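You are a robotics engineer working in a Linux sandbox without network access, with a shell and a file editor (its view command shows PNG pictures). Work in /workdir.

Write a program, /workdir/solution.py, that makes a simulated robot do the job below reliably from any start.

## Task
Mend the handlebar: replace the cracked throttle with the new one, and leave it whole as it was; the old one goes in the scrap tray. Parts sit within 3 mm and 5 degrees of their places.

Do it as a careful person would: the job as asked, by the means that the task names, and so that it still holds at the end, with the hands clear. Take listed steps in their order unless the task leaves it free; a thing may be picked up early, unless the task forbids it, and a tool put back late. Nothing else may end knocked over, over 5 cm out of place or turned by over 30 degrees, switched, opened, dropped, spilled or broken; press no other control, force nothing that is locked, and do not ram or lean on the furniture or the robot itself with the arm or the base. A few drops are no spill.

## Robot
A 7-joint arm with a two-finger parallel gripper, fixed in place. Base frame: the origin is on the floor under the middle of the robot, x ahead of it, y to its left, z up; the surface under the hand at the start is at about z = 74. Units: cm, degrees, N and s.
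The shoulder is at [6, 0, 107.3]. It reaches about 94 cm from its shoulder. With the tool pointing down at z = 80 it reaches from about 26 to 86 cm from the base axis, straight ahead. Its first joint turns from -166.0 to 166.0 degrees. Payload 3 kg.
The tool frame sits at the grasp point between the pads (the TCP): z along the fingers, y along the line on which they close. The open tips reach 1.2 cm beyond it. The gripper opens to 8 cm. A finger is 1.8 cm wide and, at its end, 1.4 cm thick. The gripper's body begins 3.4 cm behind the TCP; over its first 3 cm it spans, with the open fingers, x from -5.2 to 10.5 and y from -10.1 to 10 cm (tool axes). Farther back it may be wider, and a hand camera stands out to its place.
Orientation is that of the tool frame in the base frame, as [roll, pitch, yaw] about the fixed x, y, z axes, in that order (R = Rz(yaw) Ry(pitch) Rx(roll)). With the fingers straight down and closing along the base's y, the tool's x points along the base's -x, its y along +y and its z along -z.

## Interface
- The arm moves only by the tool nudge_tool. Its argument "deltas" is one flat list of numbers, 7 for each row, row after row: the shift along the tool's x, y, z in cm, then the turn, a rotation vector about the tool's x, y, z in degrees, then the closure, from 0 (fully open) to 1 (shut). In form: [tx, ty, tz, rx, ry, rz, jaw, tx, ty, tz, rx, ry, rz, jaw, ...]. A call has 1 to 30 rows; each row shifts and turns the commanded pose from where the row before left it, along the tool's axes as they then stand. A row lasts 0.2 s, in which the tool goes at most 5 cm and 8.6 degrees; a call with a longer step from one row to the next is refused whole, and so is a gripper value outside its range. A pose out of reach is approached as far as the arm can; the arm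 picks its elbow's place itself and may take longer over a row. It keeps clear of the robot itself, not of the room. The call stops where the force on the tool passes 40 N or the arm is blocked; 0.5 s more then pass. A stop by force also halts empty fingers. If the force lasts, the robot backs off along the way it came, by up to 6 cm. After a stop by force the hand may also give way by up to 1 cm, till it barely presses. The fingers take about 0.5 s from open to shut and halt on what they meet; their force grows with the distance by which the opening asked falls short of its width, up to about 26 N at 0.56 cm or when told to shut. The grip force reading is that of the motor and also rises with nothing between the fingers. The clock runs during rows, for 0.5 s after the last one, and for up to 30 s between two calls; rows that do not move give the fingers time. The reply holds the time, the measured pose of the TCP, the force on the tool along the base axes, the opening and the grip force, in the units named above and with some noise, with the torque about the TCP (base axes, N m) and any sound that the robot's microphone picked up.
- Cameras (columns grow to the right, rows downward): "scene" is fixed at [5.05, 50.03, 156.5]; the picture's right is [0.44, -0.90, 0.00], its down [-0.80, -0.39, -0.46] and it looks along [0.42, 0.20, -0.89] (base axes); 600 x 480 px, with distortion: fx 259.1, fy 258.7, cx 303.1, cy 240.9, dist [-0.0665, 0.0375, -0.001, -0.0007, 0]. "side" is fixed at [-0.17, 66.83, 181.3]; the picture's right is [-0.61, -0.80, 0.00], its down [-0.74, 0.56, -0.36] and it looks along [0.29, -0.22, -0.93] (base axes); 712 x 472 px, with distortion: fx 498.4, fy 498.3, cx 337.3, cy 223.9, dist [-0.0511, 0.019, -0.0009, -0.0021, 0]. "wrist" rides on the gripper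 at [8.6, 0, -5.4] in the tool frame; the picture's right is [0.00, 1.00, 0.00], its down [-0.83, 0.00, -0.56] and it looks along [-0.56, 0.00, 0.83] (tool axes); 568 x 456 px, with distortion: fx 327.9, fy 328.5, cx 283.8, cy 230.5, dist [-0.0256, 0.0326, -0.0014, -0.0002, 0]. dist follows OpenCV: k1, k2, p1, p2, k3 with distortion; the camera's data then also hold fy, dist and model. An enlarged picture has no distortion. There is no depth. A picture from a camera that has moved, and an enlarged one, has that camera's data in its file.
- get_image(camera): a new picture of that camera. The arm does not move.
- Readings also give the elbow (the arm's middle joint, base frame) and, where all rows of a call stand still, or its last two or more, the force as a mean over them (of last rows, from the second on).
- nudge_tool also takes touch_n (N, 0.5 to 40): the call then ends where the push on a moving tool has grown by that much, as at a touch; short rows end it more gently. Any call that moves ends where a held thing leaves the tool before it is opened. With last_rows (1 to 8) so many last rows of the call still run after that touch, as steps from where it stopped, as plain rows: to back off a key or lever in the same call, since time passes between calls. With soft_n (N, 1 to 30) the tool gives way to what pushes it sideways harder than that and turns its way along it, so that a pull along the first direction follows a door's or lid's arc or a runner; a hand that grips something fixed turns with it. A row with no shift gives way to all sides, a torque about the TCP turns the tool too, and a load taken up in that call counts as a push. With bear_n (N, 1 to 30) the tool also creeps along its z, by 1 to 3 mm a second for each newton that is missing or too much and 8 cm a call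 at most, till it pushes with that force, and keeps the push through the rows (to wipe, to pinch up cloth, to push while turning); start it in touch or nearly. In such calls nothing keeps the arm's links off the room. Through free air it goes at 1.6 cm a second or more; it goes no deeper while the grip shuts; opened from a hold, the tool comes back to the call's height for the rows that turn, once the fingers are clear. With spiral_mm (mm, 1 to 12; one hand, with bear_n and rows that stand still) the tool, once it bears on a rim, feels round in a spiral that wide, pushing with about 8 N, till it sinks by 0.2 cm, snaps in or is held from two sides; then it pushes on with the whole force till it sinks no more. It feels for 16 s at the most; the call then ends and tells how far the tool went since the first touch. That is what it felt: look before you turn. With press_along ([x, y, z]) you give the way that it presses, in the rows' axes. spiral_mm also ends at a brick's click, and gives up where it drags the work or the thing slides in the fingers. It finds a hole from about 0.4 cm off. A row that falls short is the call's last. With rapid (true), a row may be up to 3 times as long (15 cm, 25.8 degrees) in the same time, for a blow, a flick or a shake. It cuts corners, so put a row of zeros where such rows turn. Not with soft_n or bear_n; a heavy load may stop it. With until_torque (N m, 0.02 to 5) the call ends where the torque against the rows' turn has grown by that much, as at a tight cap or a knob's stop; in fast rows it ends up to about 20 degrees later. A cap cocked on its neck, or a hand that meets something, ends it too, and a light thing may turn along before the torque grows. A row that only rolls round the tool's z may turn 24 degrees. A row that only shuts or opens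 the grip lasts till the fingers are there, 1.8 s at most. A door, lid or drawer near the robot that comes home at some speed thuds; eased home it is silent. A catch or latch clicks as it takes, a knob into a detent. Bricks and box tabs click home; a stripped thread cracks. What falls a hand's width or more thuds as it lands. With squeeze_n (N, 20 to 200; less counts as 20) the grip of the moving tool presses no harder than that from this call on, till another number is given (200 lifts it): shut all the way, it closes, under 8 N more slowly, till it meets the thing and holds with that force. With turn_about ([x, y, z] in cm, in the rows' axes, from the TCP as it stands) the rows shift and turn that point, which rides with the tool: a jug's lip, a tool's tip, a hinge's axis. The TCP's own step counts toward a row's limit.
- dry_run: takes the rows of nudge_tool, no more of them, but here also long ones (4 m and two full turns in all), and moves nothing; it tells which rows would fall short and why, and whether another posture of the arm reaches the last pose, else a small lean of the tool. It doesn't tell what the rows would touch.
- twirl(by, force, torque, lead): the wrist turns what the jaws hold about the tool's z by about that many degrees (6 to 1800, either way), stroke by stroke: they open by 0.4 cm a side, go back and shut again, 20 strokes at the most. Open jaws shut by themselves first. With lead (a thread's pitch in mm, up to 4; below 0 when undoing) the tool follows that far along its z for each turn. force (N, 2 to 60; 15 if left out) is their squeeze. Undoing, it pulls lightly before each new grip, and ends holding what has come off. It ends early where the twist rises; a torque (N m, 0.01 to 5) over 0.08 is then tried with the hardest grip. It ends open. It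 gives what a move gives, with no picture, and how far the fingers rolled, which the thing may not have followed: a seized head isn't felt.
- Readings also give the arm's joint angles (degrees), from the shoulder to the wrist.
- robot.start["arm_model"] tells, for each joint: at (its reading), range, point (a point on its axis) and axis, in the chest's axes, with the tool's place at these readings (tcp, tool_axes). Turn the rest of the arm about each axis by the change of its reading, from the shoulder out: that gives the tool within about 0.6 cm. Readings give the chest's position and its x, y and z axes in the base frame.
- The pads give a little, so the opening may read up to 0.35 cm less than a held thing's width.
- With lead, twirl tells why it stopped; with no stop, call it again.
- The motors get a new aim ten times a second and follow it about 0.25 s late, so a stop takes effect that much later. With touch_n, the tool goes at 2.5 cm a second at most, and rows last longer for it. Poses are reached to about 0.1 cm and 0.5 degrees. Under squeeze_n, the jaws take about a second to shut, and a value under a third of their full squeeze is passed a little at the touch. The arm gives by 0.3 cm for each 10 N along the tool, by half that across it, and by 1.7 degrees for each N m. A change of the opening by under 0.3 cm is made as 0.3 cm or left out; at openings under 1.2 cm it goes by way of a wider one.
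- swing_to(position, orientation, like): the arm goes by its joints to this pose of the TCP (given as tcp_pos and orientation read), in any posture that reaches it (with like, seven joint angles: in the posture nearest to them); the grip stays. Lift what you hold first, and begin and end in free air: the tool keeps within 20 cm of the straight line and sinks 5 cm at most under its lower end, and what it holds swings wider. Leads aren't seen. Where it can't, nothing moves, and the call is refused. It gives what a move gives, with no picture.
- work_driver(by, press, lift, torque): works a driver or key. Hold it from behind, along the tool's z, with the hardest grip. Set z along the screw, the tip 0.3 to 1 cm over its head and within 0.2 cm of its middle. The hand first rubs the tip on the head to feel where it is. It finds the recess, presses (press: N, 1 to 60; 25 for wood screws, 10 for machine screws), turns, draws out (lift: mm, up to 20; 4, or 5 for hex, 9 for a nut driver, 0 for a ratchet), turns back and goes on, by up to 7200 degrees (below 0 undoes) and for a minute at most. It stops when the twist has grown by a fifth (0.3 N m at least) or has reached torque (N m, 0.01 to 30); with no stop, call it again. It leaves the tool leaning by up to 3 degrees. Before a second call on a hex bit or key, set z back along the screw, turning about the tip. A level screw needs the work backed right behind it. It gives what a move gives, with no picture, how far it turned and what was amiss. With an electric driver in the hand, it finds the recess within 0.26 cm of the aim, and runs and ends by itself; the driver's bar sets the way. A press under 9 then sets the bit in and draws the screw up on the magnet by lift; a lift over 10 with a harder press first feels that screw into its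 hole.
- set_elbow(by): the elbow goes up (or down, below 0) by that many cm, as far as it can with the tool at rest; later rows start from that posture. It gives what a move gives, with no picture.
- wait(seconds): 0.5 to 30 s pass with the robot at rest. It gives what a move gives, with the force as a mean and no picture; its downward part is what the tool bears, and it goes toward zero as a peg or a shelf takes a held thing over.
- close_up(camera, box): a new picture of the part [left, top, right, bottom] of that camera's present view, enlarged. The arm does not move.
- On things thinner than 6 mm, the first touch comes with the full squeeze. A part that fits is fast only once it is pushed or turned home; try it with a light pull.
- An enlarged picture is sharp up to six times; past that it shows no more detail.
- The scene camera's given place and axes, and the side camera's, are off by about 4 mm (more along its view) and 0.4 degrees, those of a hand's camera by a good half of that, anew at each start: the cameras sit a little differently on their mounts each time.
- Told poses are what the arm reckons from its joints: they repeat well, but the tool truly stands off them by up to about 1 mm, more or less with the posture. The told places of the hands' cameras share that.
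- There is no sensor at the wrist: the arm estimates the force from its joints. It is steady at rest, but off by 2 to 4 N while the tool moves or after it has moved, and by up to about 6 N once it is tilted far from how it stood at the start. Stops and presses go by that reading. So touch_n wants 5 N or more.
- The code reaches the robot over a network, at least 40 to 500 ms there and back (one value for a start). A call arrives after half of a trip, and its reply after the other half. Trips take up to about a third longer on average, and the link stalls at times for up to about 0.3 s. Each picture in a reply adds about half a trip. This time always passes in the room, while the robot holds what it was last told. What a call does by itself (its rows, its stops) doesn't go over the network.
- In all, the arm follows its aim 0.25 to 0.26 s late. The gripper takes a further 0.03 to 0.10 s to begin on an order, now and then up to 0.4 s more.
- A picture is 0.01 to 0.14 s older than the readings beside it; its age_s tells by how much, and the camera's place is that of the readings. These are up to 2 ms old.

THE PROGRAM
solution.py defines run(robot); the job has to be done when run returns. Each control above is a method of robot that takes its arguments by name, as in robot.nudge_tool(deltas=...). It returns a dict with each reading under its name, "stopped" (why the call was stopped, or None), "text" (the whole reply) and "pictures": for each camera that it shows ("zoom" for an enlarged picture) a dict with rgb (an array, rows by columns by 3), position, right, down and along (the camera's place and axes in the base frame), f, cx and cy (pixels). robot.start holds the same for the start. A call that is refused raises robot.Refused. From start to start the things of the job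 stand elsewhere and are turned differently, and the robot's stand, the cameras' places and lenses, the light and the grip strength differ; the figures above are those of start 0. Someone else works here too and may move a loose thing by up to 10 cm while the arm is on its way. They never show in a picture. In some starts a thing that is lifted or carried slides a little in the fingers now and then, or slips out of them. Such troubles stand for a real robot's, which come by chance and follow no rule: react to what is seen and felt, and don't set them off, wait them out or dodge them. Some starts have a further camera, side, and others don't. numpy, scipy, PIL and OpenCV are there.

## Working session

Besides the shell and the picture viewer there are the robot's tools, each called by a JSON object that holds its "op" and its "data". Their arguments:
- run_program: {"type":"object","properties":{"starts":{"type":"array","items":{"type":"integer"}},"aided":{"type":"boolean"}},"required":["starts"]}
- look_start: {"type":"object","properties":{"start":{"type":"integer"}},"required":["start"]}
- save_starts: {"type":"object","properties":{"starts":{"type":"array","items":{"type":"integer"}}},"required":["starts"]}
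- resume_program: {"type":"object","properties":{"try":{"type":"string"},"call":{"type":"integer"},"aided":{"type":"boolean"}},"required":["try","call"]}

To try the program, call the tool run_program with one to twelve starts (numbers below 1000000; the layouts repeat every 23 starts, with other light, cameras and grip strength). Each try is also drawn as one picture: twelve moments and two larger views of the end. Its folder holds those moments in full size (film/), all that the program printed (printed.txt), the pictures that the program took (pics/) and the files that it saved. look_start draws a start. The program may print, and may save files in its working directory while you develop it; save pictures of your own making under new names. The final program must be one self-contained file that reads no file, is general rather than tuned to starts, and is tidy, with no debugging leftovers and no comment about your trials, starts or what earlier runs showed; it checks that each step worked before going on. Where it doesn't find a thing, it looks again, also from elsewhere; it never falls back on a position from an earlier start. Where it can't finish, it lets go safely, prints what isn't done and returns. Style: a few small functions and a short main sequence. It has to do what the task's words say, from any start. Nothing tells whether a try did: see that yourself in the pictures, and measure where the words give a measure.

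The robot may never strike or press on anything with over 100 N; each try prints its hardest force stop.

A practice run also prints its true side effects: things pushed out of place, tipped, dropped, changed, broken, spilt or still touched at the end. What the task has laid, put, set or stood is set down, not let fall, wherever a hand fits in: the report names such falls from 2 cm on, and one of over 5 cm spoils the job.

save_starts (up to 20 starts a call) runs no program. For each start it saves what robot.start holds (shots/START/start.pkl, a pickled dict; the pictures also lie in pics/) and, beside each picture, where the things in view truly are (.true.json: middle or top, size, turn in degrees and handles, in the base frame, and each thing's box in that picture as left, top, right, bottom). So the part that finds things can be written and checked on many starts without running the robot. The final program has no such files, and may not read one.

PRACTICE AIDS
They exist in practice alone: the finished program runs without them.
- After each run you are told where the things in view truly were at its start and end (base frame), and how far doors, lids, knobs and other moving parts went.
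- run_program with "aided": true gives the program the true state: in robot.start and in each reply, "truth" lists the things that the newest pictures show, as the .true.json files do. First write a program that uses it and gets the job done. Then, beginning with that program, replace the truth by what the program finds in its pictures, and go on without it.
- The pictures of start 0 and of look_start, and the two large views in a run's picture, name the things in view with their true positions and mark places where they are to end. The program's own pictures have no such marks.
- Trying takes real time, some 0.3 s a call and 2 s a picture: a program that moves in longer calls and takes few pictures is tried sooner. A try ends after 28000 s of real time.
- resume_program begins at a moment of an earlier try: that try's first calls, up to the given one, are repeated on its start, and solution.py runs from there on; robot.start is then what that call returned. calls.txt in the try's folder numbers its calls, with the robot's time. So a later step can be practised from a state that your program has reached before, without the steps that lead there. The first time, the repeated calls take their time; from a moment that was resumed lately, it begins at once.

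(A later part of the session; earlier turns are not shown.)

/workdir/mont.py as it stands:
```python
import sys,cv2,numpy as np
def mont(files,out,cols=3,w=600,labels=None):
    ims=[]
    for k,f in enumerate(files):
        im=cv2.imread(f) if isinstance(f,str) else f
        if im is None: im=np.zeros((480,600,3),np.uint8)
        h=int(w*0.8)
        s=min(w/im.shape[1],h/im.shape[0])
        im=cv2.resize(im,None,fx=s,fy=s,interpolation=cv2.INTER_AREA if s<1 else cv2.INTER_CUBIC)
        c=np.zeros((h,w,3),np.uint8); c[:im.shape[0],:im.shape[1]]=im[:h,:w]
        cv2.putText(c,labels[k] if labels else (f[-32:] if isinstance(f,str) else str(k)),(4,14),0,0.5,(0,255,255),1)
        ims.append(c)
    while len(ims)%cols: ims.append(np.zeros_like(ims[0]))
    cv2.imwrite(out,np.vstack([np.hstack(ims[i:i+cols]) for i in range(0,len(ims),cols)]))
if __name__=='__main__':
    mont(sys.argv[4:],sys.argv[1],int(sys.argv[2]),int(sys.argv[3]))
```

View /workdir/pics/m1.png

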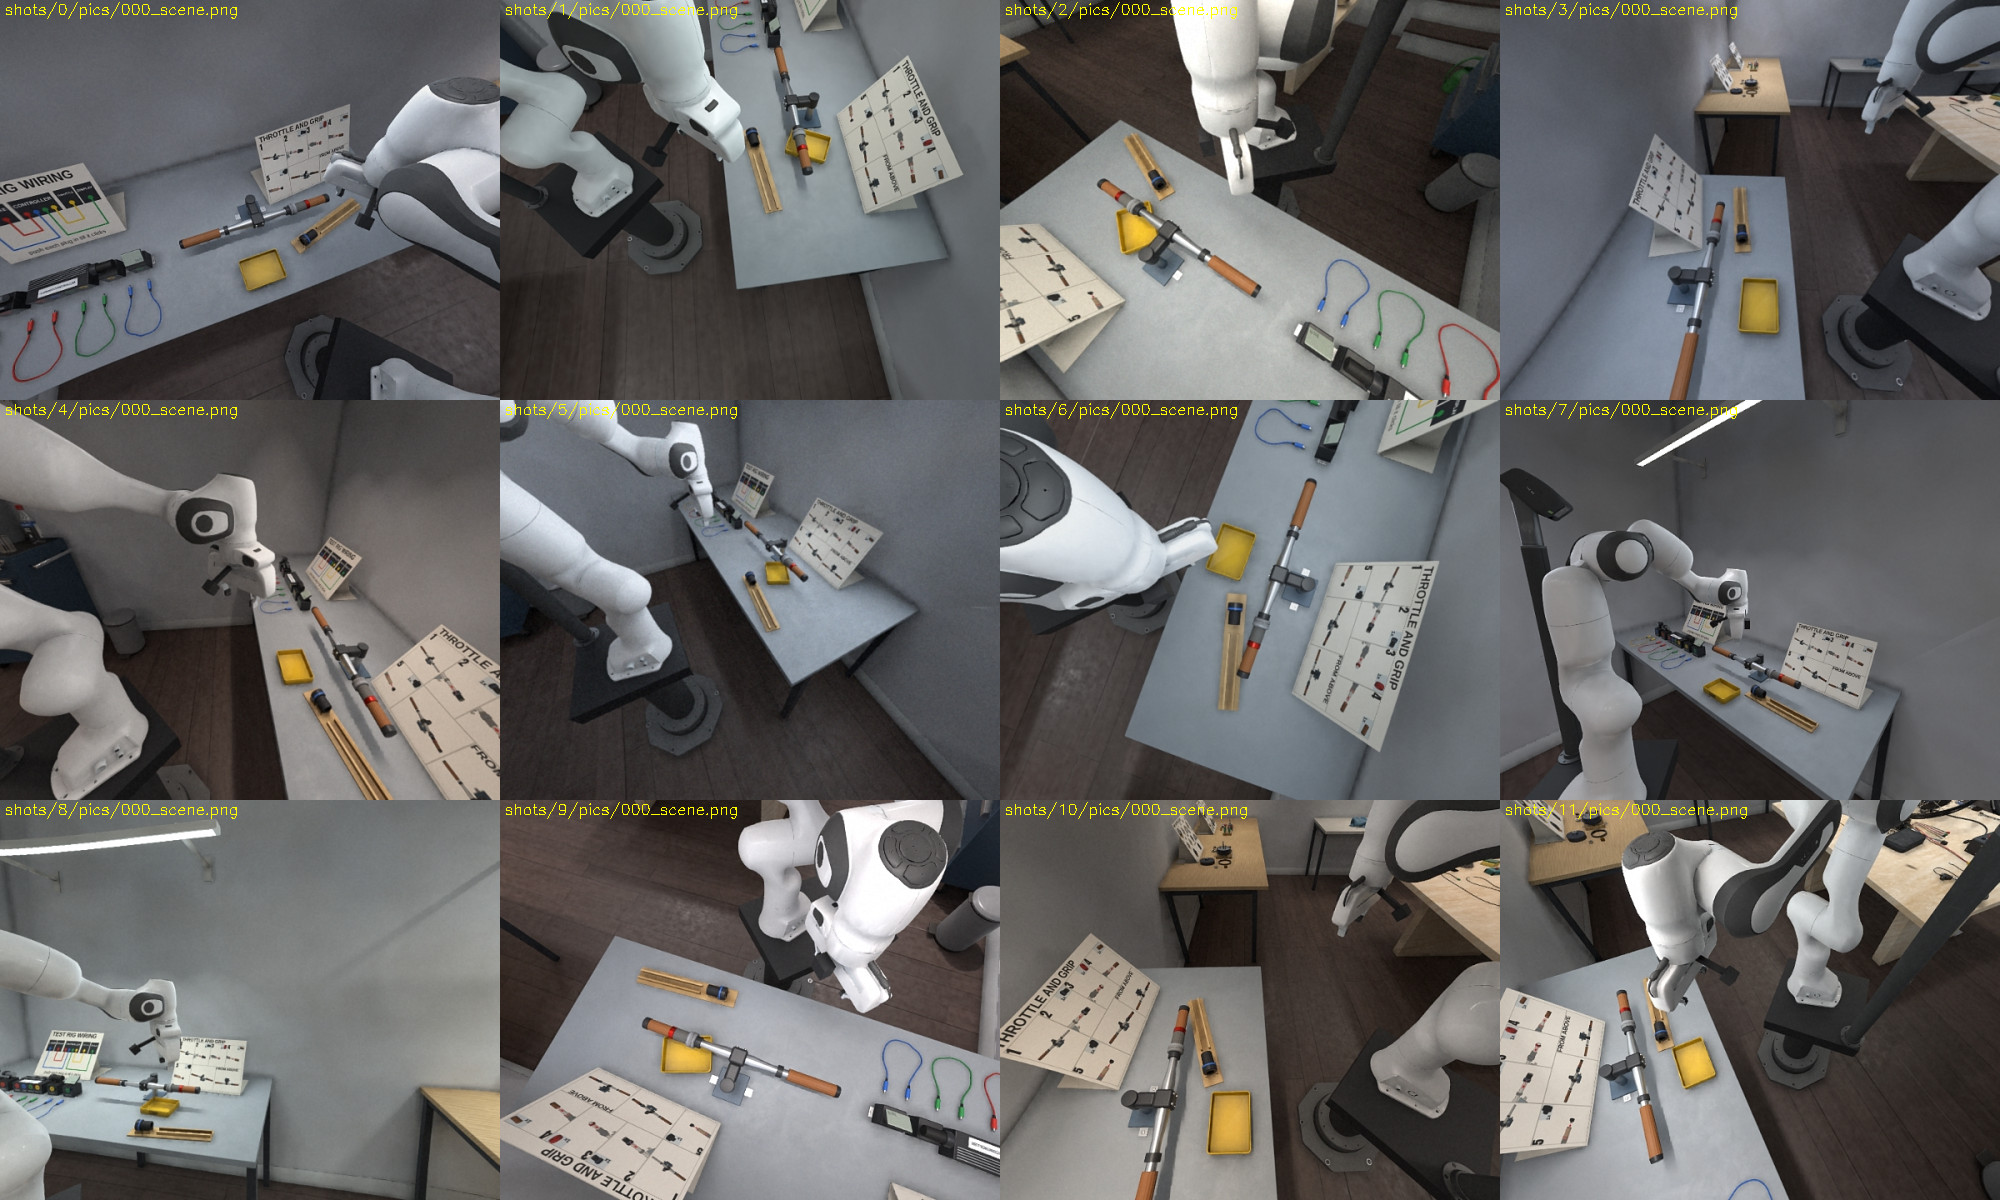

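View /workdir/pics/m2.png

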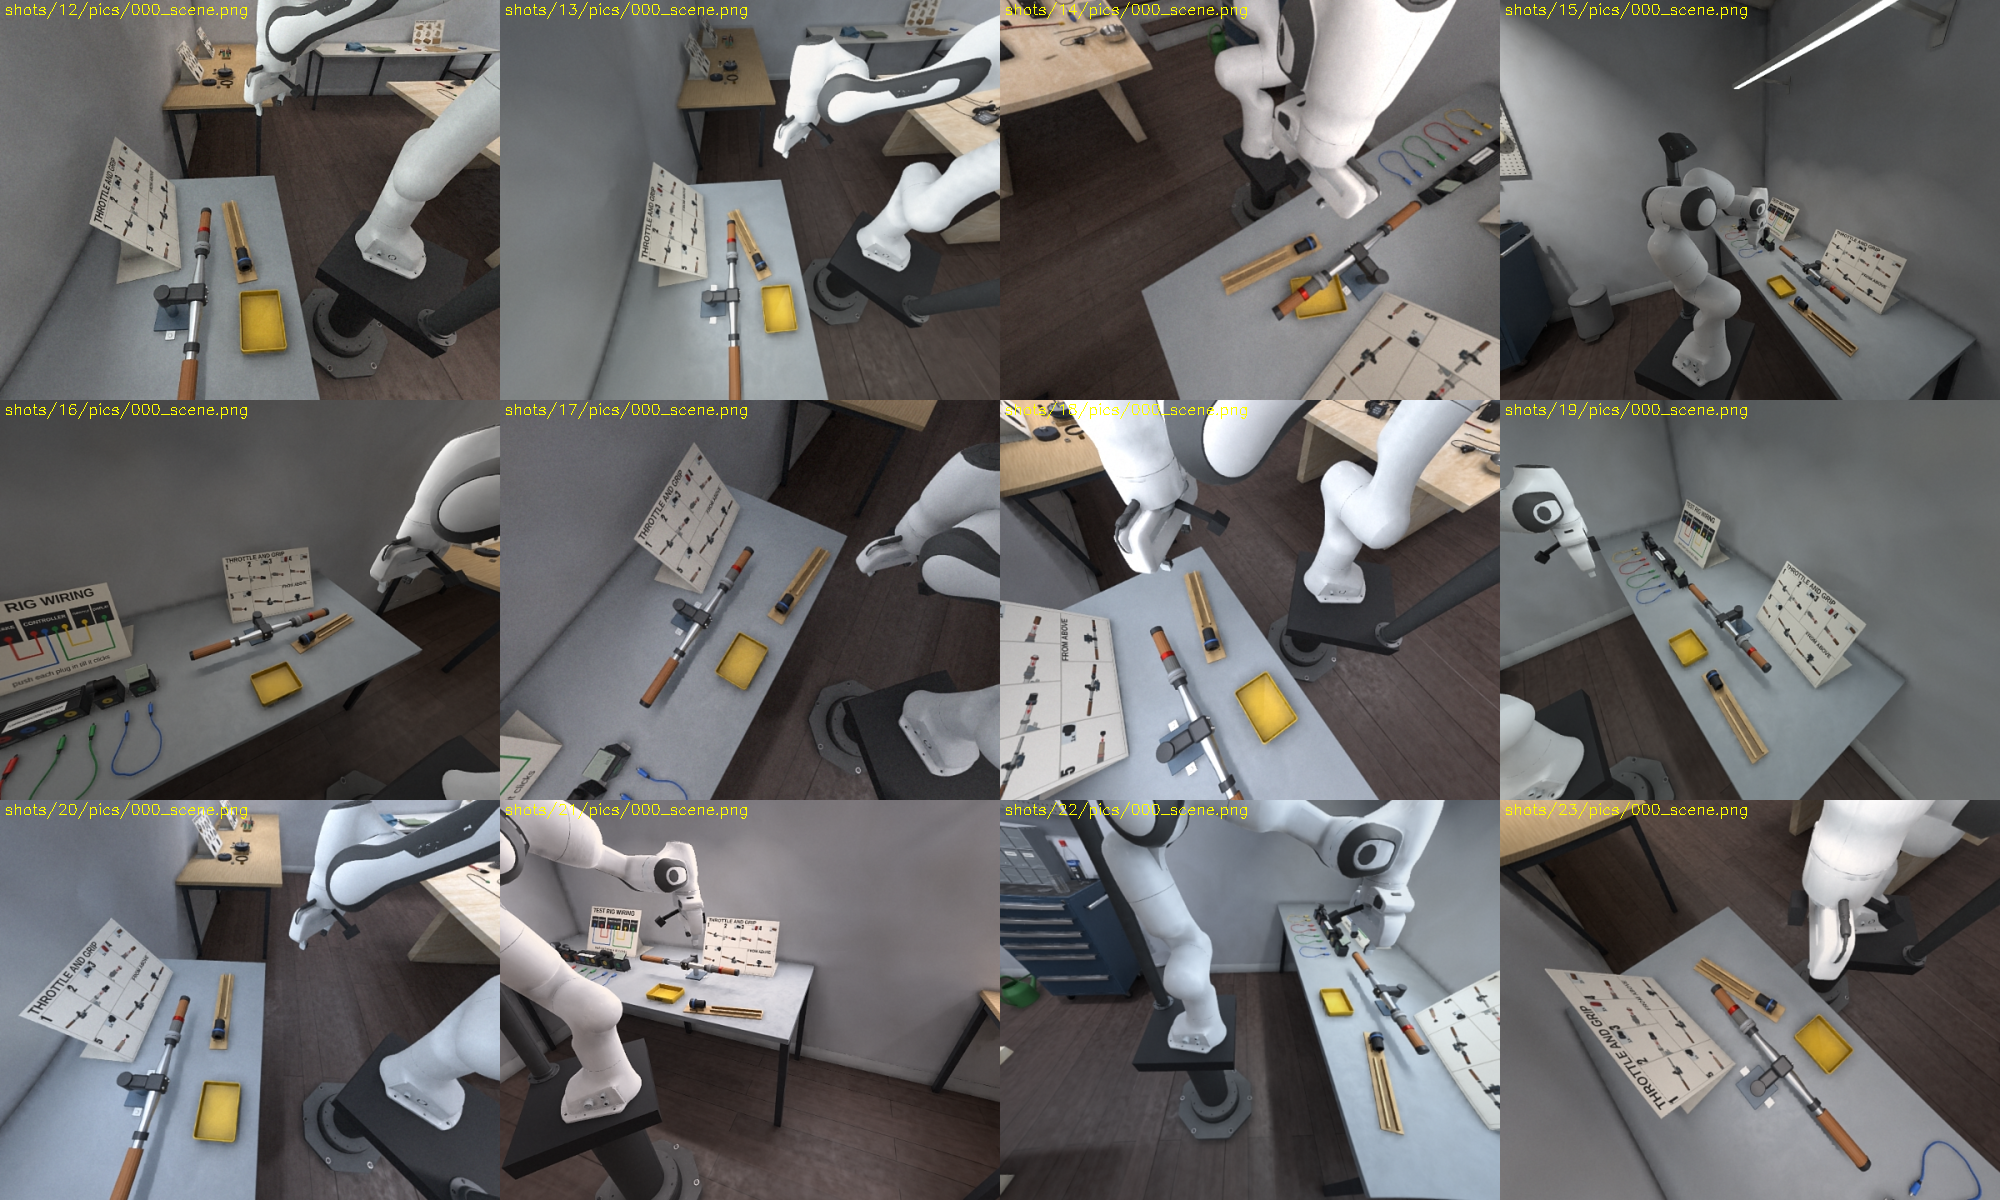

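```bash
cd /workdir; cat > base.py <<'E'
import numpy as np, cv2, pickle
from scipy.spatial.transform import Rotation as Rot
UP=np.array([0,0,1.])
def unit(v): v=np.asarray(v,float); return v/np.linalg.norm(v)
def pose(r): return np.array(r['tcp_pos'],float), Rot.from_euler('xyz',r['orientation'],degrees=True).as_matrix()
def frame(x,z):
    z=unit(z); x=unit(x-z*(x@z)); return np.column_stack([x,np.cross(z,x),z])
class Arm:
    def __init__(s,robot):
        s.robot=robot; s.r=robot.start; s.jaw=0.; s.p,s.R=pose(s.r)
    def rows(s,p,R,step=4.,turn=7.):
        rv=Rot.from_matrix(s.R.T@R).as_rotvec(degrees=True)
        n=max(1,int(np.ceil(max(np.linalg.norm(p-s.p)/step,np.linalg.norm(rv)/turn))))
        out=[];Rk=s.R.copy(); dR=Rot.from_rotvec(rv/n,degrees=True).as_matrix()
        for k in range(n):
            out.append([*(Rk.T@(p-s.p)/n),*(rv/n),s.jaw]); Rk=Rk@dR
        return out
    def call(s,rows,**k):
        s.r=s.robot.nudge_tool(deltas=[float(v) for r in rows for v in r],**k)
        s.p,s.R=pose(s.r); return s.r
    def go(s,p,R=None,step=4.,turn=7.,**k):
        R=s.R if R is None else R
        rows=s.rows(np.asarray(p,float),R,step,turn)
        for i in range(0,len(rows),30):
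            s.call(rows[i:i+30],**k)
            if s.r['stopped']: break
        s.log('go err %s'%np.round(s.p-p,2))
        return s.r
    def grip(s,w,**k):
        s.jaw=float(np.clip(1-w/8,0,1)); s.call([[0]*6+[s.jaw]],**k); s.log('grip')
    def log(s,t=''):
        r=s.r; print(t,'|t',r['time_s'],'p',r['tcp_pos'],r['orientation'],'F',r['force'],'M',r['moment'],'open',r['opening'],r['grasp_force'],'stop',r['stopped'],'q',r['joint angles'])
def truth(r):
    T={}
    for t in r.get('truth',[]):
        if 'centre' in t: T[t['name']]=t
    return T
E
cat > x1.py <<'E'
def run(robot):
    a=Arm(robot); T=truth(robot.start); print(robot.start.get('truth'))
    cap=np.array([51.8,42.3,84.5]); u=unit([1,-1,0]); n=np.cross(UP,u)
    # card
    a.go(cap-6*u-4*n+22*UP, frame(-n,-UP+0.25*n))
    print(a.r['text'], a.r.keys(), a.r['pictures'].keys())
    r=robot.get_image(camera='wrist'); print(r['text'])
    robot.close_up(camera='wrist',box=[0,0,568,456])
    robot.close_up(camera='wrist',box=[40,100,300,320])
    robot.close_up(camera='wrist',box=[260,100,520,320])
    robot.close_up(camera='wrist',box=[40,250,300,456])
    robot.close_up(camera='wrist',box=[260,250,520,456])
    a.go(cap-6*u+10*UP, frame(-n,-UP))
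    robot.get_image(camera='wrist')
    a.go(cap+6*u+8*UP, frame(u,-UP))
    robot.get_image(camera='wrist')
    a.go(np.array([37.6,42,77.3])+14*UP, frame(u,-UP))
    robot.get_image(camera='wrist')
    robot.close_up(camera='side',box=[250,100,370,240])
E
cat base.py x1.py > solution.py
```

```text
(no output)
```

{"op": "run_program", "data": {"starts": [0], "aided": true}}

```text
start 0: the program ran to its end; ended at 11 s after 14 calls; force stops 0; side effects: none; picture: runs/003_start0/film.png
truly, at the start (base frame, cm): new throttle middle [37.6, 42.0, 77.3], turned -29.0 degrees; spacer collar middle [46.5, 47.7, 84.5], turned 45.0 degrees; half grip middle [49.3, 44.9, 84.5], turned 135.0 degrees; bar end cap middle [51.8, 42.3, 84.5], turned 135.0 degrees; cracked throttle middle [43.7, 50.5, 84.5], turned -45.0 degrees; scrap tray top [19.2, 53.1, 74.4], turned -45.0 degrees; parts rest middle [47.5, 36.4, 75.0], turned -29.0 degrees; scrap tray middle [19.2, 53.1, 75.5], turned -45.0 degrees
truly, at the end (base frame, cm): new throttle middle [37.6, 42.0, 77.3], turned -29.0 degrees; spacer collar middle [46.5, 47.7, 84.5], turned 45.0 degrees; half grip middle [49.3, 44.9, 84.5], turned 135.0 degrees; bar end cap middle [51.8, 42.3, 84.5], turned 135.0 degrees; cracked throttle middle [43.7, 50.5, 84.5], turned -45.0 degrees; scrap tray top [19.2, 53.1, 74.4], turned -45.0 degrees; parts rest middle [47.5, 36.4, 75.0], turned -29.0 degrees; scrap tray middle [19.2, 53.1, 75.5], turned -45.0 degrees; leaflet middle [67.6, 55.9, 87.3], turned -38.0 degrees
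[{'name': 'new throttle', 'centre': [37.6, 42.0, 77.3], 'size': [4.4, 4.4, 6.4], 'yaw': -29.0, 'tilt': 90, 'foot_top_z': [75.1, 79.6]}, {'name': 'spacer collar', 'centre': [46.5, 47.7, 84.5], 'size': [3.6, 3.6, 1.4], 'yaw': 45.0, 'tilt': 90, 'foot_top_z': [82.7, 86.3]}, {'name': 'half grip', 'centre': [49.3, 44.9, 84.5], 'size': [3.2, 3.2, 6.6], 'yaw': 135.0, 'tilt': 90, 'foot_top_z': [82.9, 86.1]}, {'name': 'bar end cap', 'centre': [51.8, 42.3, 84.5], 'size': [3.4, 3.4, 2.8], 'yaw': 135.0, 'tilt': 90, 'foot_top_z': [82.8, 86.2]}, {'name': 'cracked throttle', 'centre': [43.7, 50.5, 84.5], 'size': [4.4, 4.4, 6.4], 'yaw': -45.0, 'tilt': 90, 'foot_top_z': [82.3, 86.7]}, {'name': 'scrap tray', 'top': [19.2, 53.1, 74.4], 'size': [13.8, 9.8], 'yaw': -45.0}, {'name': 'parts rest', 'centre': [47.5, 36.4, 75.0], 'size': [35.0, 6.0, 2.0], 'yaw': -29.0, 'tilt': 0, 'foot_top_z': [74.0, 76.0]}, {'name': 'scrap tray', 'centre': [19.2, 53.1, 75.5], 'size': [15.0, 11.0, 3.0], 'yaw': -45.0, 'tilt': 0, 'foot_top_z': [74.0, 77.0]}]
go err [ 0.02 -0.    0.01] |t 2.0 p [44.75, 43.71, 106.51] [-179.8, 13.8, -134.8] F [-0.7, -0.1, 0.0] M [-0.18, 0.12, 0.02] open 8.0 0.0 stop None q [49.4, 0.2, -0.8, 123.3, -1.5, 42.7, 4.5]
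time_s: 2.0
tcp_pos: [44.75, 43.71, 106.51]
orientation: [-179.8, 13.8, -134.8]
force: [-0.7, -0.1, 0.0]
moment: [-0.18, 0.12, 0.02]
opening: 8.0
grasp_force: 0.0
joint angles: [49.4, 0.2, -0.8, 123.3, -1.5, 42.7, 4.5]
elbow: [11.49, 6.3, 138.91]
joints allow a turn about the tool's z of: [110.0, -210.0]
chest position: [0.0, -0.01, 107.3]
chest axes: [[1.0, 0.0, 0.0], [0.0, 1.0, 0.0], [0.0, 0.0, 1.0]] dict_keys(['stopped', 'text', 'time_s', 'tcp_pos', 'orientation', 'force', 'moment', 'opening', 'grasp_force', 'joint angles', 'elbow', "joints allow a turn about the tool's z of", 'chest position', 'chest axes', 'truth', 'pictures']) dict_keys([])
taken
go err [ 0.02  0.03 -0.04] |t 5.3 p [47.58, 46.57, 94.46] [180.0, 0.2, -135.1] F [-1.3, 1.4, -0.5] M [-0.27, -0.07, -0.02] open 8.0 0.0 stop None q [48.2, 21.0, 0.0, 109.6, -0.1, 49.3, 3.4]
go err [-0.03  0.11  0.03] |t 8.8 p [56.01, 38.17, 92.53] [179.8, 0.2, -44.9] F [-1.8, 0.6, 0.1] M [-0.31, 0.11, -0.26] open 8.0 0.0 stop None q [28.4, 23.9, 9.6, 108.6, -5.0, 48.1, -94.5]
go err [-0.01 -0.03 -0.07] |t 10.8 p [37.59, 41.97, 91.23] [-179.8, 0.0, -45.4] F [-0.1, 0.7, 0.6] M [-0.23, 0.03, 0.15] open 8.0 0.0 stop None q [36.5, 10.2, 16.4, 132.1, -4.8, 38.0, -78.2]
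```

```bash
cd /workdir; ls runs/003_start0 runs/003_start0/pics; cat runs/003_start0/calls.txt; cd runs/003_start0/pics; python3 /workdir/mont.py /workdir/pics/m1.png 3 640 $(ls *.png | grep -v ^000)
```

```text
runs/003_start0:
calls.txt
film
film.png
pics
printed.txt
solution.py

runs/003_start0/pics:
000_scene.json
000_scene.png
000_side.json
000_side.png
000_wrist.json
000_wrist.png
002_wrist.json
002_wrist.png
003_zoom.json
003_zoom.png
004_zoom.json
004_zoom.png
005_zoom.json
005_zoom.png
006_zoom.json
006_zoom.png
007_zoom.json
007_zoom.png
010_wrist.json
010_wrist.png
012_wrist.json
012_wrist.png
015_wrist.json
015_wrist.png
016_zoom.json
016_zoom.png
1 2.0 s nudge_tool
2 2.2 s get_image
3 2.5 s close_up
4 2.8 s close_up
5 3.1 s close_up
6 3.4 s close_up
7 3.6 s close_up
8 5.3 s nudge_tool
9 5.5 s get_image
10 8.8 s nudge_tool
11 9.0 s get_image
12 10.8 s nudge_tool
13 11.0 s get_image
14 11.2 s close_up
```

View /workdir/pics/m1.png

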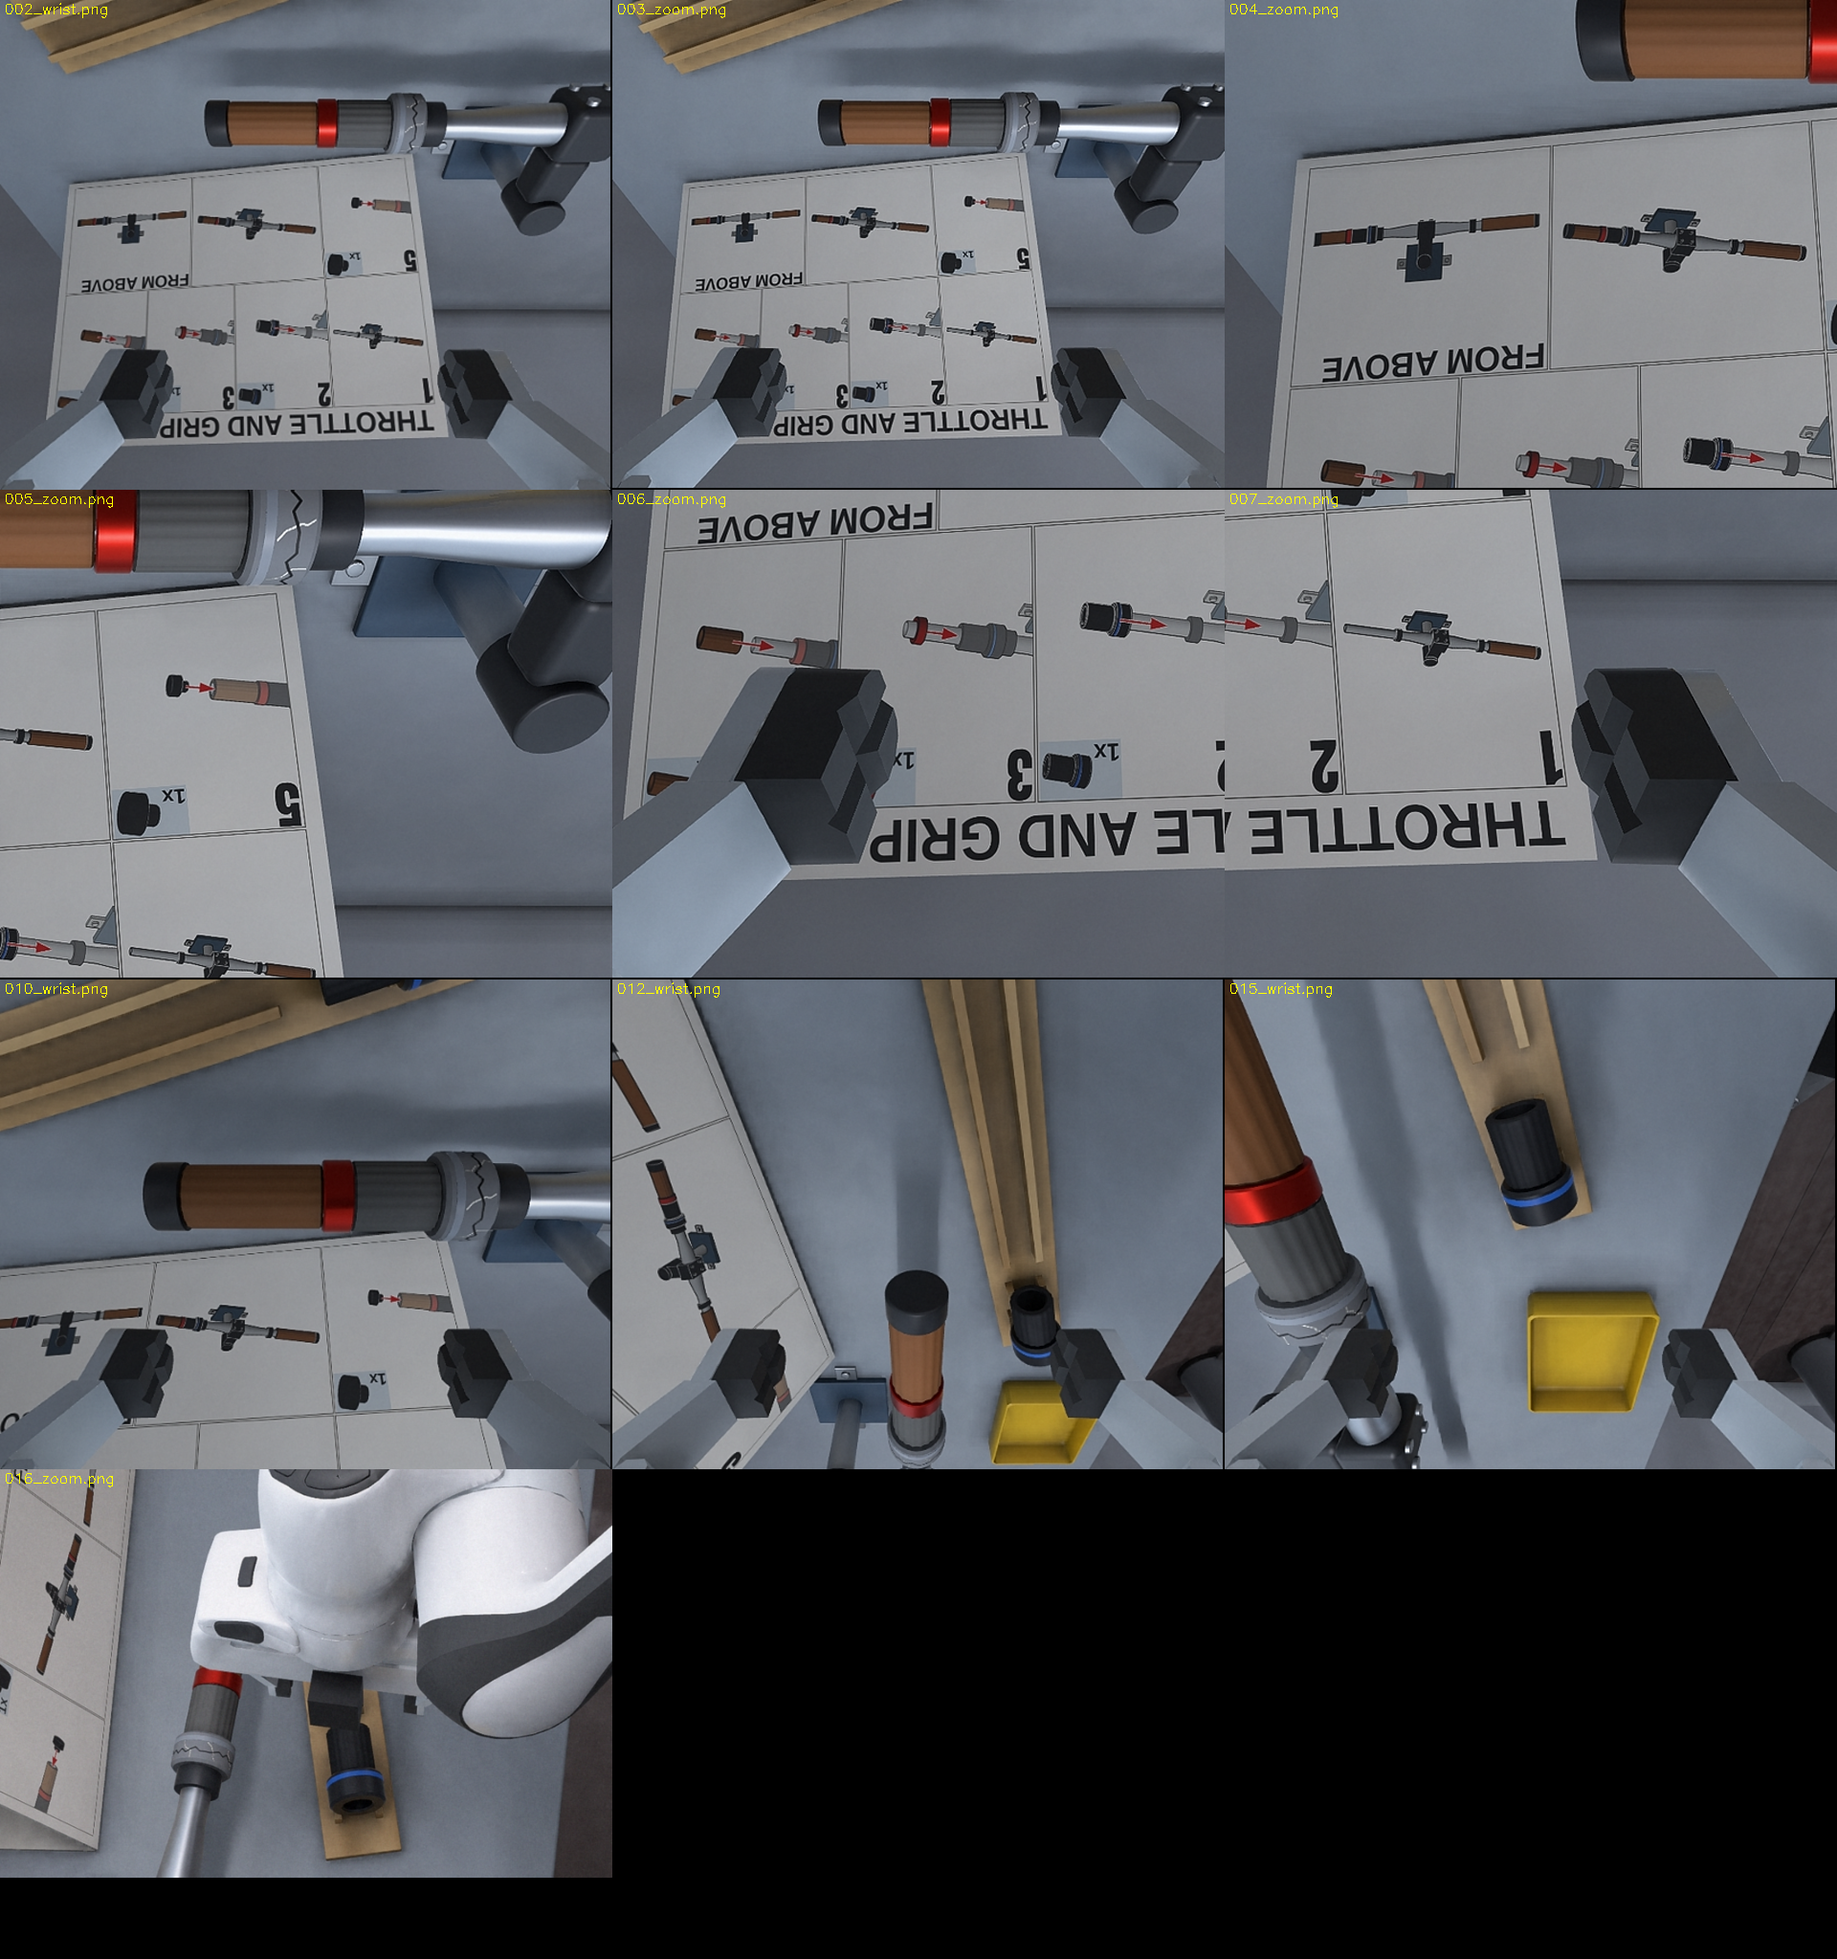

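```bash
cd /workdir; cat > tab.py <<'E'
import json,pickle,glob
import numpy as np
np.set_printoptions(precision=1,suppress=True)
for L in range(23):
    T={}
    for i in (L,L+23):
      for f in glob.glob(f'shots/{i}/pics/*.true.json'):
        for t in json.load(open(f))['things']:
            if 'centre' in t: T[t['name']]=t
    c=np.array(T['bar end cap']['centre']); y=T['cracked throttle']['yaw']; u=np.array([np.cos(np.radians(y)),np.sin(np.radians(y)),0]); n=np.cross([0,0,1],u)
    def B(p): d=np.array(p)-c; return np.array([d@u,d@n])
    print(L,'yaw',y,'cap',c[:2],'r %.0f'%np.hypot(c[0]-6,c[1]),'shoulder',B([6,0,0]),end=' ')
    for k in ('new throttle','scrap tray','leaflet'):
        if k in T: print('|',k[:5],B(T[k]['centre']),(T[k]['yaw']-y+180)%360-180,end=' ')
    print()
E
python3 tab.py; cat runs/003_start0/pics/004_zoom.json; python3 -c "
import cv2;print(cv2.imread('/workdir/runs/003_start0/pics/004_zoom.png').shape,cv2.imread('/workdir/runs/003_start0/pics/003_zoom.png').shape)
import pickle
for i in range(40):
    s=pickle.load(open(f'/workdir/shots/{i}/start.pkl','rb')); w=s['pictures']['wrist']; from base import *
    p,R=pose(s); print(i,list(s['pictures']),w['rgb'].shape,w['f'],np.round(R.T@(w['position']-p),1),np.round(R.T@w['along'],2),np.round(R.T@w['right'],2), s['tcp_pos'])
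"
```

```text
0 yaw -45.0 cap [51.8 42.3] r 62 shoulder [ -2.5 -62.3] | new t [ -9.8 -10.3] 16.0 | scrap [-30.7 -15.4] 0.0 
1 yaw -135.0 cap [ 45.9 -55.4] r 68 shoulder [-11.  -67.4] | new t [-19.2 -14.9] 7.0 | scrap [-14.4   5.1] 63.0 
2 yaw -45.0 cap [58.9 21.1] r 57 shoulder [-22.5 -52.3] | new t [ -6.2 -12.2] -20.0 
3 yaw -45.0 cap [69.5 38.8] r 74 shoulder [-17.5 -72.3] | new t [-6.4 -8.3] 8.0 
4 yaw -135.0 cap [ 49.4 -58.9] r 73 shoulder [-11.  -72.3] | new t [-13.9 -10.9] 13.0 | scrap [-30.8 -15.5] 0.0 
5 yaw -90.0 cap [71.6 -1.7] r 66 shoulder [ -1.7 -65.6] | new t [-16.7 -16.7] -9.0 | scrap [-16.6  -2. ] -26.0 
6 yaw -45.0 cap [51.8 42.3] r 62 shoulder [ -2.5 -62.3] | new t [-13.4  -7.9] 16.0 | scrap [-30.7 -15.4] 0.0 
7 yaw -45.0 cap [62.5 38.8] r 69 shoulder [-12.5 -67.4] | new t [-15.3  -6.7] -1.0 | scrap [-30.8 -15.5] 0.0 
8 yaw -45.0 cap [62.5 38.8] r 69 shoulder [-12.5 -67.4] | new t [-15.2 -19.6] 5.0 | scrap [-18.   -2.7] -3.0 
9 yaw -45.0 cap [58.9 21.1] r 57 shoulder [-22.5 -52.3] | new t [-12.7 -17.8] 4.0 | scrap [-11.3   3.8] -160.0 
10 yaw -45.0 cap [66.  35.3] r 70 shoulder [-17.5 -67.4] | new t [-14.6  -8.3] 17.0 | scrap [-30.7 -15.6] 0.0 
11 yaw -45.0 cap [66.  35.3] r 70 shoulder [-17.5 -67.4] | new t [-15.4  -8.2] -2.0 | scrap [-30.7 -15.6] 0.0 
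12 yaw -45.0 cap [51.8 35.3] r 58 shoulder [ -7.4 -57.3] | new t [-12.9 -11.5] 10.0 
13 yaw -45.0 cap [55.4 38.8] r 63 shoulder [ -7.5 -62.4] | new t [-13.7 -10.2] 20.0 
14 yaw 0.0 cap [36.7 56.6] r 64 shoulder [-30.7 -56.6] | new t [-18.6 -10.2] -8.0 | scrap [-12.8   3.6] -25.0 
15 yaw -45.0 cap [55.4 38.8] r 63 shoulder [ -7.5 -62.4] | new t [-13.4 -14.8] 9.0 | scrap [-30.8 -15.5] 0.0 
16 yaw -90.0 cap [66.6 -1.7] r 61 shoulder [ -1.7 -60.6] | new t [-9.9 -4.2] 9.0 | scrap [-30.7 -15.5] 0.0 
17 yaw -45.0 cap [69.5 38.8] r 74 shoulder [-17.5 -72.3] | new t [ -7.4 -18.5] -6.0 
18 yaw -45.0 cap [51.8 35.3] r 58 shoulder [ -7.4 -57.3] | new t [ -6.2 -11.7] -12.0 
19 yaw -90.0 cap [ 71.6 -16.7] r 68 shoulder [-16.7 -65.6] | new t [-10.  -14.8] -4.0 
20 yaw -45.0 cap [69.5 38.8] r 74 shoulder [-17.5 -72.3] | new t [ -5.6 -11.8] 3.0 
21 yaw -45.0 cap [62.5 38.8] r 69 shoulder [-12.5 -67.4] | new t [ -9.9 -20.6] 10.0 
22 yaw -90.0 cap [ 76.6 -16.7] r 73 shoulder [-16.7 -70.6] | new t [-7.7 -7.6] -15.0 | scrap [-30.7 -15.5] 0.0 
{"position": [37.9, 36.87, 109.73], "right": [-0.7063, 0.7079, -0.0029], "down": [0.4713, 0.4733, 0.7443], "along": [0.5282, 0.5243, -0.6679], "f": 673.7, "cx": 518.6, "cy": 268.2, "age_s": 0.104}(453, 568, 3) (453, 568, 3)
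0 ['scene', 'wrist', 'side'] (456, 568, 3) 327.9 [ 8.5 -0.  -5.5] [-0.56  0.    0.83] [ 0.  1. -0.] [37.21, 37.64, 112.73]
1 ['scene', 'wrist', 'side'] (456, 568, 3) 327.9 [ 8.5 -0.1 -5.5] [-0.56  0.    0.83] [ 0.  1. -0.] [21.41, -39.57, 114.78]
2 ['scene', 'wrist', 'side'] (456, 568, 3) 327.9 [ 8.5  0.1 -5.5] [-0.56 -0.    0.83] [-0.  1. -0.] [20.02, 38.08, 106.6]
3 ['scene', 'wrist', 'side'] (456, 568, 3) 327.9 [ 8.6  0.  -5.5] [-0.56  0.    0.83] [0. 1. 0.] [40.74, -1.12, 114.09]
4 ['scene', 'wrist', 'side'] (456, 568, 3) 327.9 [ 8.6 -0.  -5.5] [-0.56  0.    0.83] [ 0.  1. -0.] [41.89, -16.04, 111.39]
5 ['scene', 'wrist', 'side'] (456, 568, 3) 327.9 [ 8.5  0.  -5.5] [-0.56  0.    0.83] [-0.  1. -0.] [39.89, 27.67, 105.55]
6 ['scene', 'wrist', 'side'] (456, 568, 3) 327.9 [ 8.6  0.  -5.5] [-0.56  0.    0.83] [0. 1. 0.] [27.38, 40.04, 113.46]
7 ['scene', 'wrist', 'side'] (456, 568, 3) 327.9 [ 8.5  0.  -5.4] [-0.56  0.    0.83] [ 0.  1. -0.] [37.78, 41.3, 104.78]
8 ['scene', 'wrist', 'side'] (456, 568, 3) 327.9 [ 8.6  0.1 -5.5] [-0.56 -0.    0.83] [-0.  1.  0.] [43.03, 16.26, 109.85]
9 ['scene', 'wrist', 'side'] (456, 568, 3) 327.9 [ 8.6  0.  -5.5] [-0.56  0.    0.83] [ 0.  1. -0.] [15.99, 36.82, 109.76]
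10 ['scene', 'wrist', 'side'] (456, 568, 3) 327.9 [ 8.6  0.  -5.5] [-0.56 -0.    0.83] [-0.  1.  0.] [37.53, -4.29, 110.77]
11 ['scene', 'wrist', 'side'] (456, 568, 3) 327.9 [ 8.6 -0.  -5.5] [-0.56 -0.    0.83] [0. 1. 0.] [28.25, 39.38, 114.11]
12 ['scene', 'wrist', 'side'] (456, 568, 3) 327.9 [ 8.6  0.  -5.4] [-0.56  0.    0.83] [ 0.  1. -0.] [50.37, 6.07, 111.19]
13 ['scene', 'wrist', 'side'] (456, 568, 3) 327.9 [ 8.6 -0.  -5.5] [-0.56  0.    0.83] [ 0.  1. -0.] [45.98, 15.82, 115.04]
14 ['scene', 'wrist', 'side'] (456, 568, 3) 327.9 [ 8.6 -0.  -5.5] [-0.56 -0.    0.83] [0. 1. 0.] [20.79, 38.95, 108.37]
15 ['scene', 'wrist', 'side'] (456, 568, 3) 327.9 [ 8.5 -0.1 -5.5] [-0.56  0.    0.83] [0. 1. 0.] [12.11, 39.06, 107.19]
16 ['scene', 'wrist', 'side'] (456, 568, 3) 327.9 [ 8.5  0.  -5.5] [-0.56  0.    0.83] [ 0.  1. -0.] [45.17, 0.42, 112.95]
17 ['scene', 'wrist', 'side'] (456, 568, 3) 327.9 [ 8.6  0.1 -5.5] [-0.56  0.    0.83] [ 0.  1. -0.] [42.98, 10.9, 106.06]
18 ['scene', 'wrist', 'side'] (456, 568, 3) 327.9 [ 8.5  0.1 -5.5] [-0.56  0.    0.83] [ 0.  1. -0.] [41.98, 24.92, 110.68]
19 ['scene', 'wrist', 'side'] (456, 568, 3) 327.9 [ 8.6  0.1 -5.4] [-0.56  0.    0.83] [-0.  1. -0.] [37.37, 32.01, 113.98]
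20 ['scene', 'wrist', 'side'] (456, 568, 3) 327.9 [ 8.6  0.  -5.5] [-0.56 -0.    0.83] [-0.  1. -0.] [48.41, 3.21, 104.6]
21 ['scene', 'wrist', 'side'] (456, 568, 3) 327.9 [ 8.6  0.1 -5.4] [-0.56 -0.    0.83] [0. 1. 0.] [40.22, 22.32, 110.6]
22 ['scene', 'wrist', 'side'] (456, 568, 3) 327.9 [ 8.6  0.  -5.5] [-0.56 -0.    0.83] [0. 1. 0.] [53.56, 0.74, 112.54]
23 ['scene', 'wrist', 'side'] (456, 568, 3) 327.9 [ 8.5 -0.  -5.5] [-0.56 -0.    0.83] [-0.  1. -0.] [31.31, 41.74, 110.75]
24 ['scene', 'wrist', 'side'] (456, 568, 3) 327.9 [ 8.5 -0.1 -5.5] [-0.56  0.    0.83] [ 0.  1. -0.] [37.82, -30.34, 106.26]
25 ['scene', 'wrist', 'side'] (456, 568, 3) 327.9 [ 8.6 -0.  -5.5] [-0.56  0.    0.83] [ 0.  1. -0.] [27.91, 48.55, 112.85]
26 ['scene', 'wrist', 'side'] (456, 568, 3) 327.9 [ 8.6  0.  -5.4] [-0.56 -0.    0.83] [-0.  1. -0.] [40.86, 26.62, 113.43]
27 ['scene', 'wrist', 'side'] (456, 568, 3) 327.9 [ 8.5  0.  -5.5] [-0.56 -0.    0.83] [-0.  1.  0.] [33.9, -34.77, 106.76]
28 ['scene', 'wrist', 'side'] (456, 568, 3) 327.9 [ 8.6  0.  -5.5] [-0.56 -0.    0.83] [-0.  1.  0.] [38.11, -26.93, 109.67]
29 ['scene', 'wrist', 'side'] (456, 568, 3) 327.9 [ 8.5 -0.1 -5.5] [-0.56 -0.    0.83] [0. 1. 0.] [47.12, 28.66, 110.66]
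30 ['scene', 'wrist', 'side'] (456, 568, 3) 327.9 [ 8.6 -0.  -5.5] [-0.56 -0.    0.83] [-0.  1.  0.] [44.97, 21.92, 105.39]
31 ['scene', 'wrist', 'side'] (456, 568, 3) 327.9 [ 8.5  0.  -5.5] [-0.56 -0.    0.83] [-0.  1. -0.] [40.07, 26.25, 110.98]
32 ['scene', 'wrist', 'side'] (456, 568, 3) 327.9 [ 8.6 -0.  -5.5] [-0.56  0.    0.83] [0. 1. 0.] [47.89, 7.81, 105.97]
33 ['scene', 'wrist', 'side'] (456, 568, 3) 327.9 [ 8.6  0.  -5.4] [-0.56  0.    0.83] [-0.  1. -0.] [6.45, 50.0, 107.95]
34 ['scene', 'wrist', 'side'] (456, 568, 3) 327.9 [ 8.6 -0.1 -5.5] [-0.56 -0.    0.83] [-0.  1.  0.] [7.38, 36.76, 112.55]
35 ['scene', 'wrist', 'side'] (456, 568, 3) 327.9 [ 8.5  0.  -5.5] [-0.56  0.    0.83] [-0.  1. -0.] [39.68, 29.6, 114.22]
36 ['scene', 'wrist', 'side'] (456, 568, 3) 327.9 [ 8.6 -0.  -5.5] [-0.56 -0.    0.83] [0. 1. 0.] [52.64, 7.67, 114.91]
37 ['scene', 'wrist', 'side'] (456, 568, 3) 327.9 [ 8.6 -0.  -5.5] [-0.56 -0.    0.83] [-0.  1. -0.] [40.54, 26.69, 108.54]
38 ['scene', 'wrist', 'side'] (456, 568, 3) 327.9 [ 8.6 -0.  -5.4] [-0.56  0.    0.83] [ 0.  1. -0.] [2.74, 51.46, 113.64]
39 ['scene', 'wrist', 'side'] (456, 568, 3) 327.9 [ 8.5  0.  -5.5] [-0.56  0.    0.83] [ 0.  1. -0.] [37.72, 26.88, 109.5]
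```

```bash
cd /workdir; cat > x1.py <<'E'
def proj(c,P):
    d=np.asarray(P)-c['position']; z=d@c['along']
    return np.array([c['cx']+c['f']*(d@c['right'])/z,c['cy']+c['f']*(d@c['down'])/z])
def zoom(robot,cam,P,half):
    c=robot.start['pictures'][cam]; q=proj(c,P)
    return robot.close_up(camera=cam,box=[int(q[0]-half),int(q[1]-half*.7),int(q[0]+half),int(q[1]+half*.7)])
def run(robot):
    a=Arm(robot)
    cap=np.array([51.8,42.3,84.5]); u=unit([1,-1,0]); n=np.cross(UP,u)
    c=robot.start['pictures']['side']
    P=np.array([25,48,115.]); v=unit(P-c['position'])
    a.go(P,frame(u,-UP))
    zt=unit(np.cross(v,n)); zt*=np.sign(-zt@u)
    R=frame(-v,zt); 
    print(robot.dry_run(deltas=[float(x) for r in a.rows(P,R,100,400) for x in r])['text'])
    a.go(P,R); zoom(robot,'side',P-8*zt,130); zoom(robot,'side',P,40)
    R=R@Rot.from_euler('z',90,degrees=True).as_matrix()
    a.go(P,R); zoom(robot,'side',P-8*zt,130)
    a.go(P,frame(u,-UP))
    robot.close_up(camera='wrist',box=[80,310,200,410])
    a.grip(1.0)
    robot.close_up(camera='wrist',box=[224,310,344,410])
    a.grip(8)
    ur=np.array([np.cos(np.radians(-29)),np.sin(np.radians(-29)),0]); nr=np.cross(UP,ur)
    a.go(np.array([47.5,36.4,100])+14*ur,frame(u,-UP))
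    a.go(np.array([47.5,36.4,82])+14*ur,frame(ur,-UP)); robot.get_image(camera='wrist')
    a.go(cap+0.6*u+12*UP,frame(u,-UP))
    a.go(cap+0.6*u); robot.get_image(camera='wrist')
    a.grip(0); robot.get_image(camera='wrist')
    for k in range(6):
        a.go(a.p+0.5*u,step=0.25); print(truth(a.r).get('bar end cap'), a.r.get('sound'))
    a.go(a.p+3*u); robot.get_image(camera='wrist'); zoom(robot,'side',cap+2*u,40)
    print(a.r['text'])
E
cat base.py x1.py > solution.py
```

```text
(no output)
```

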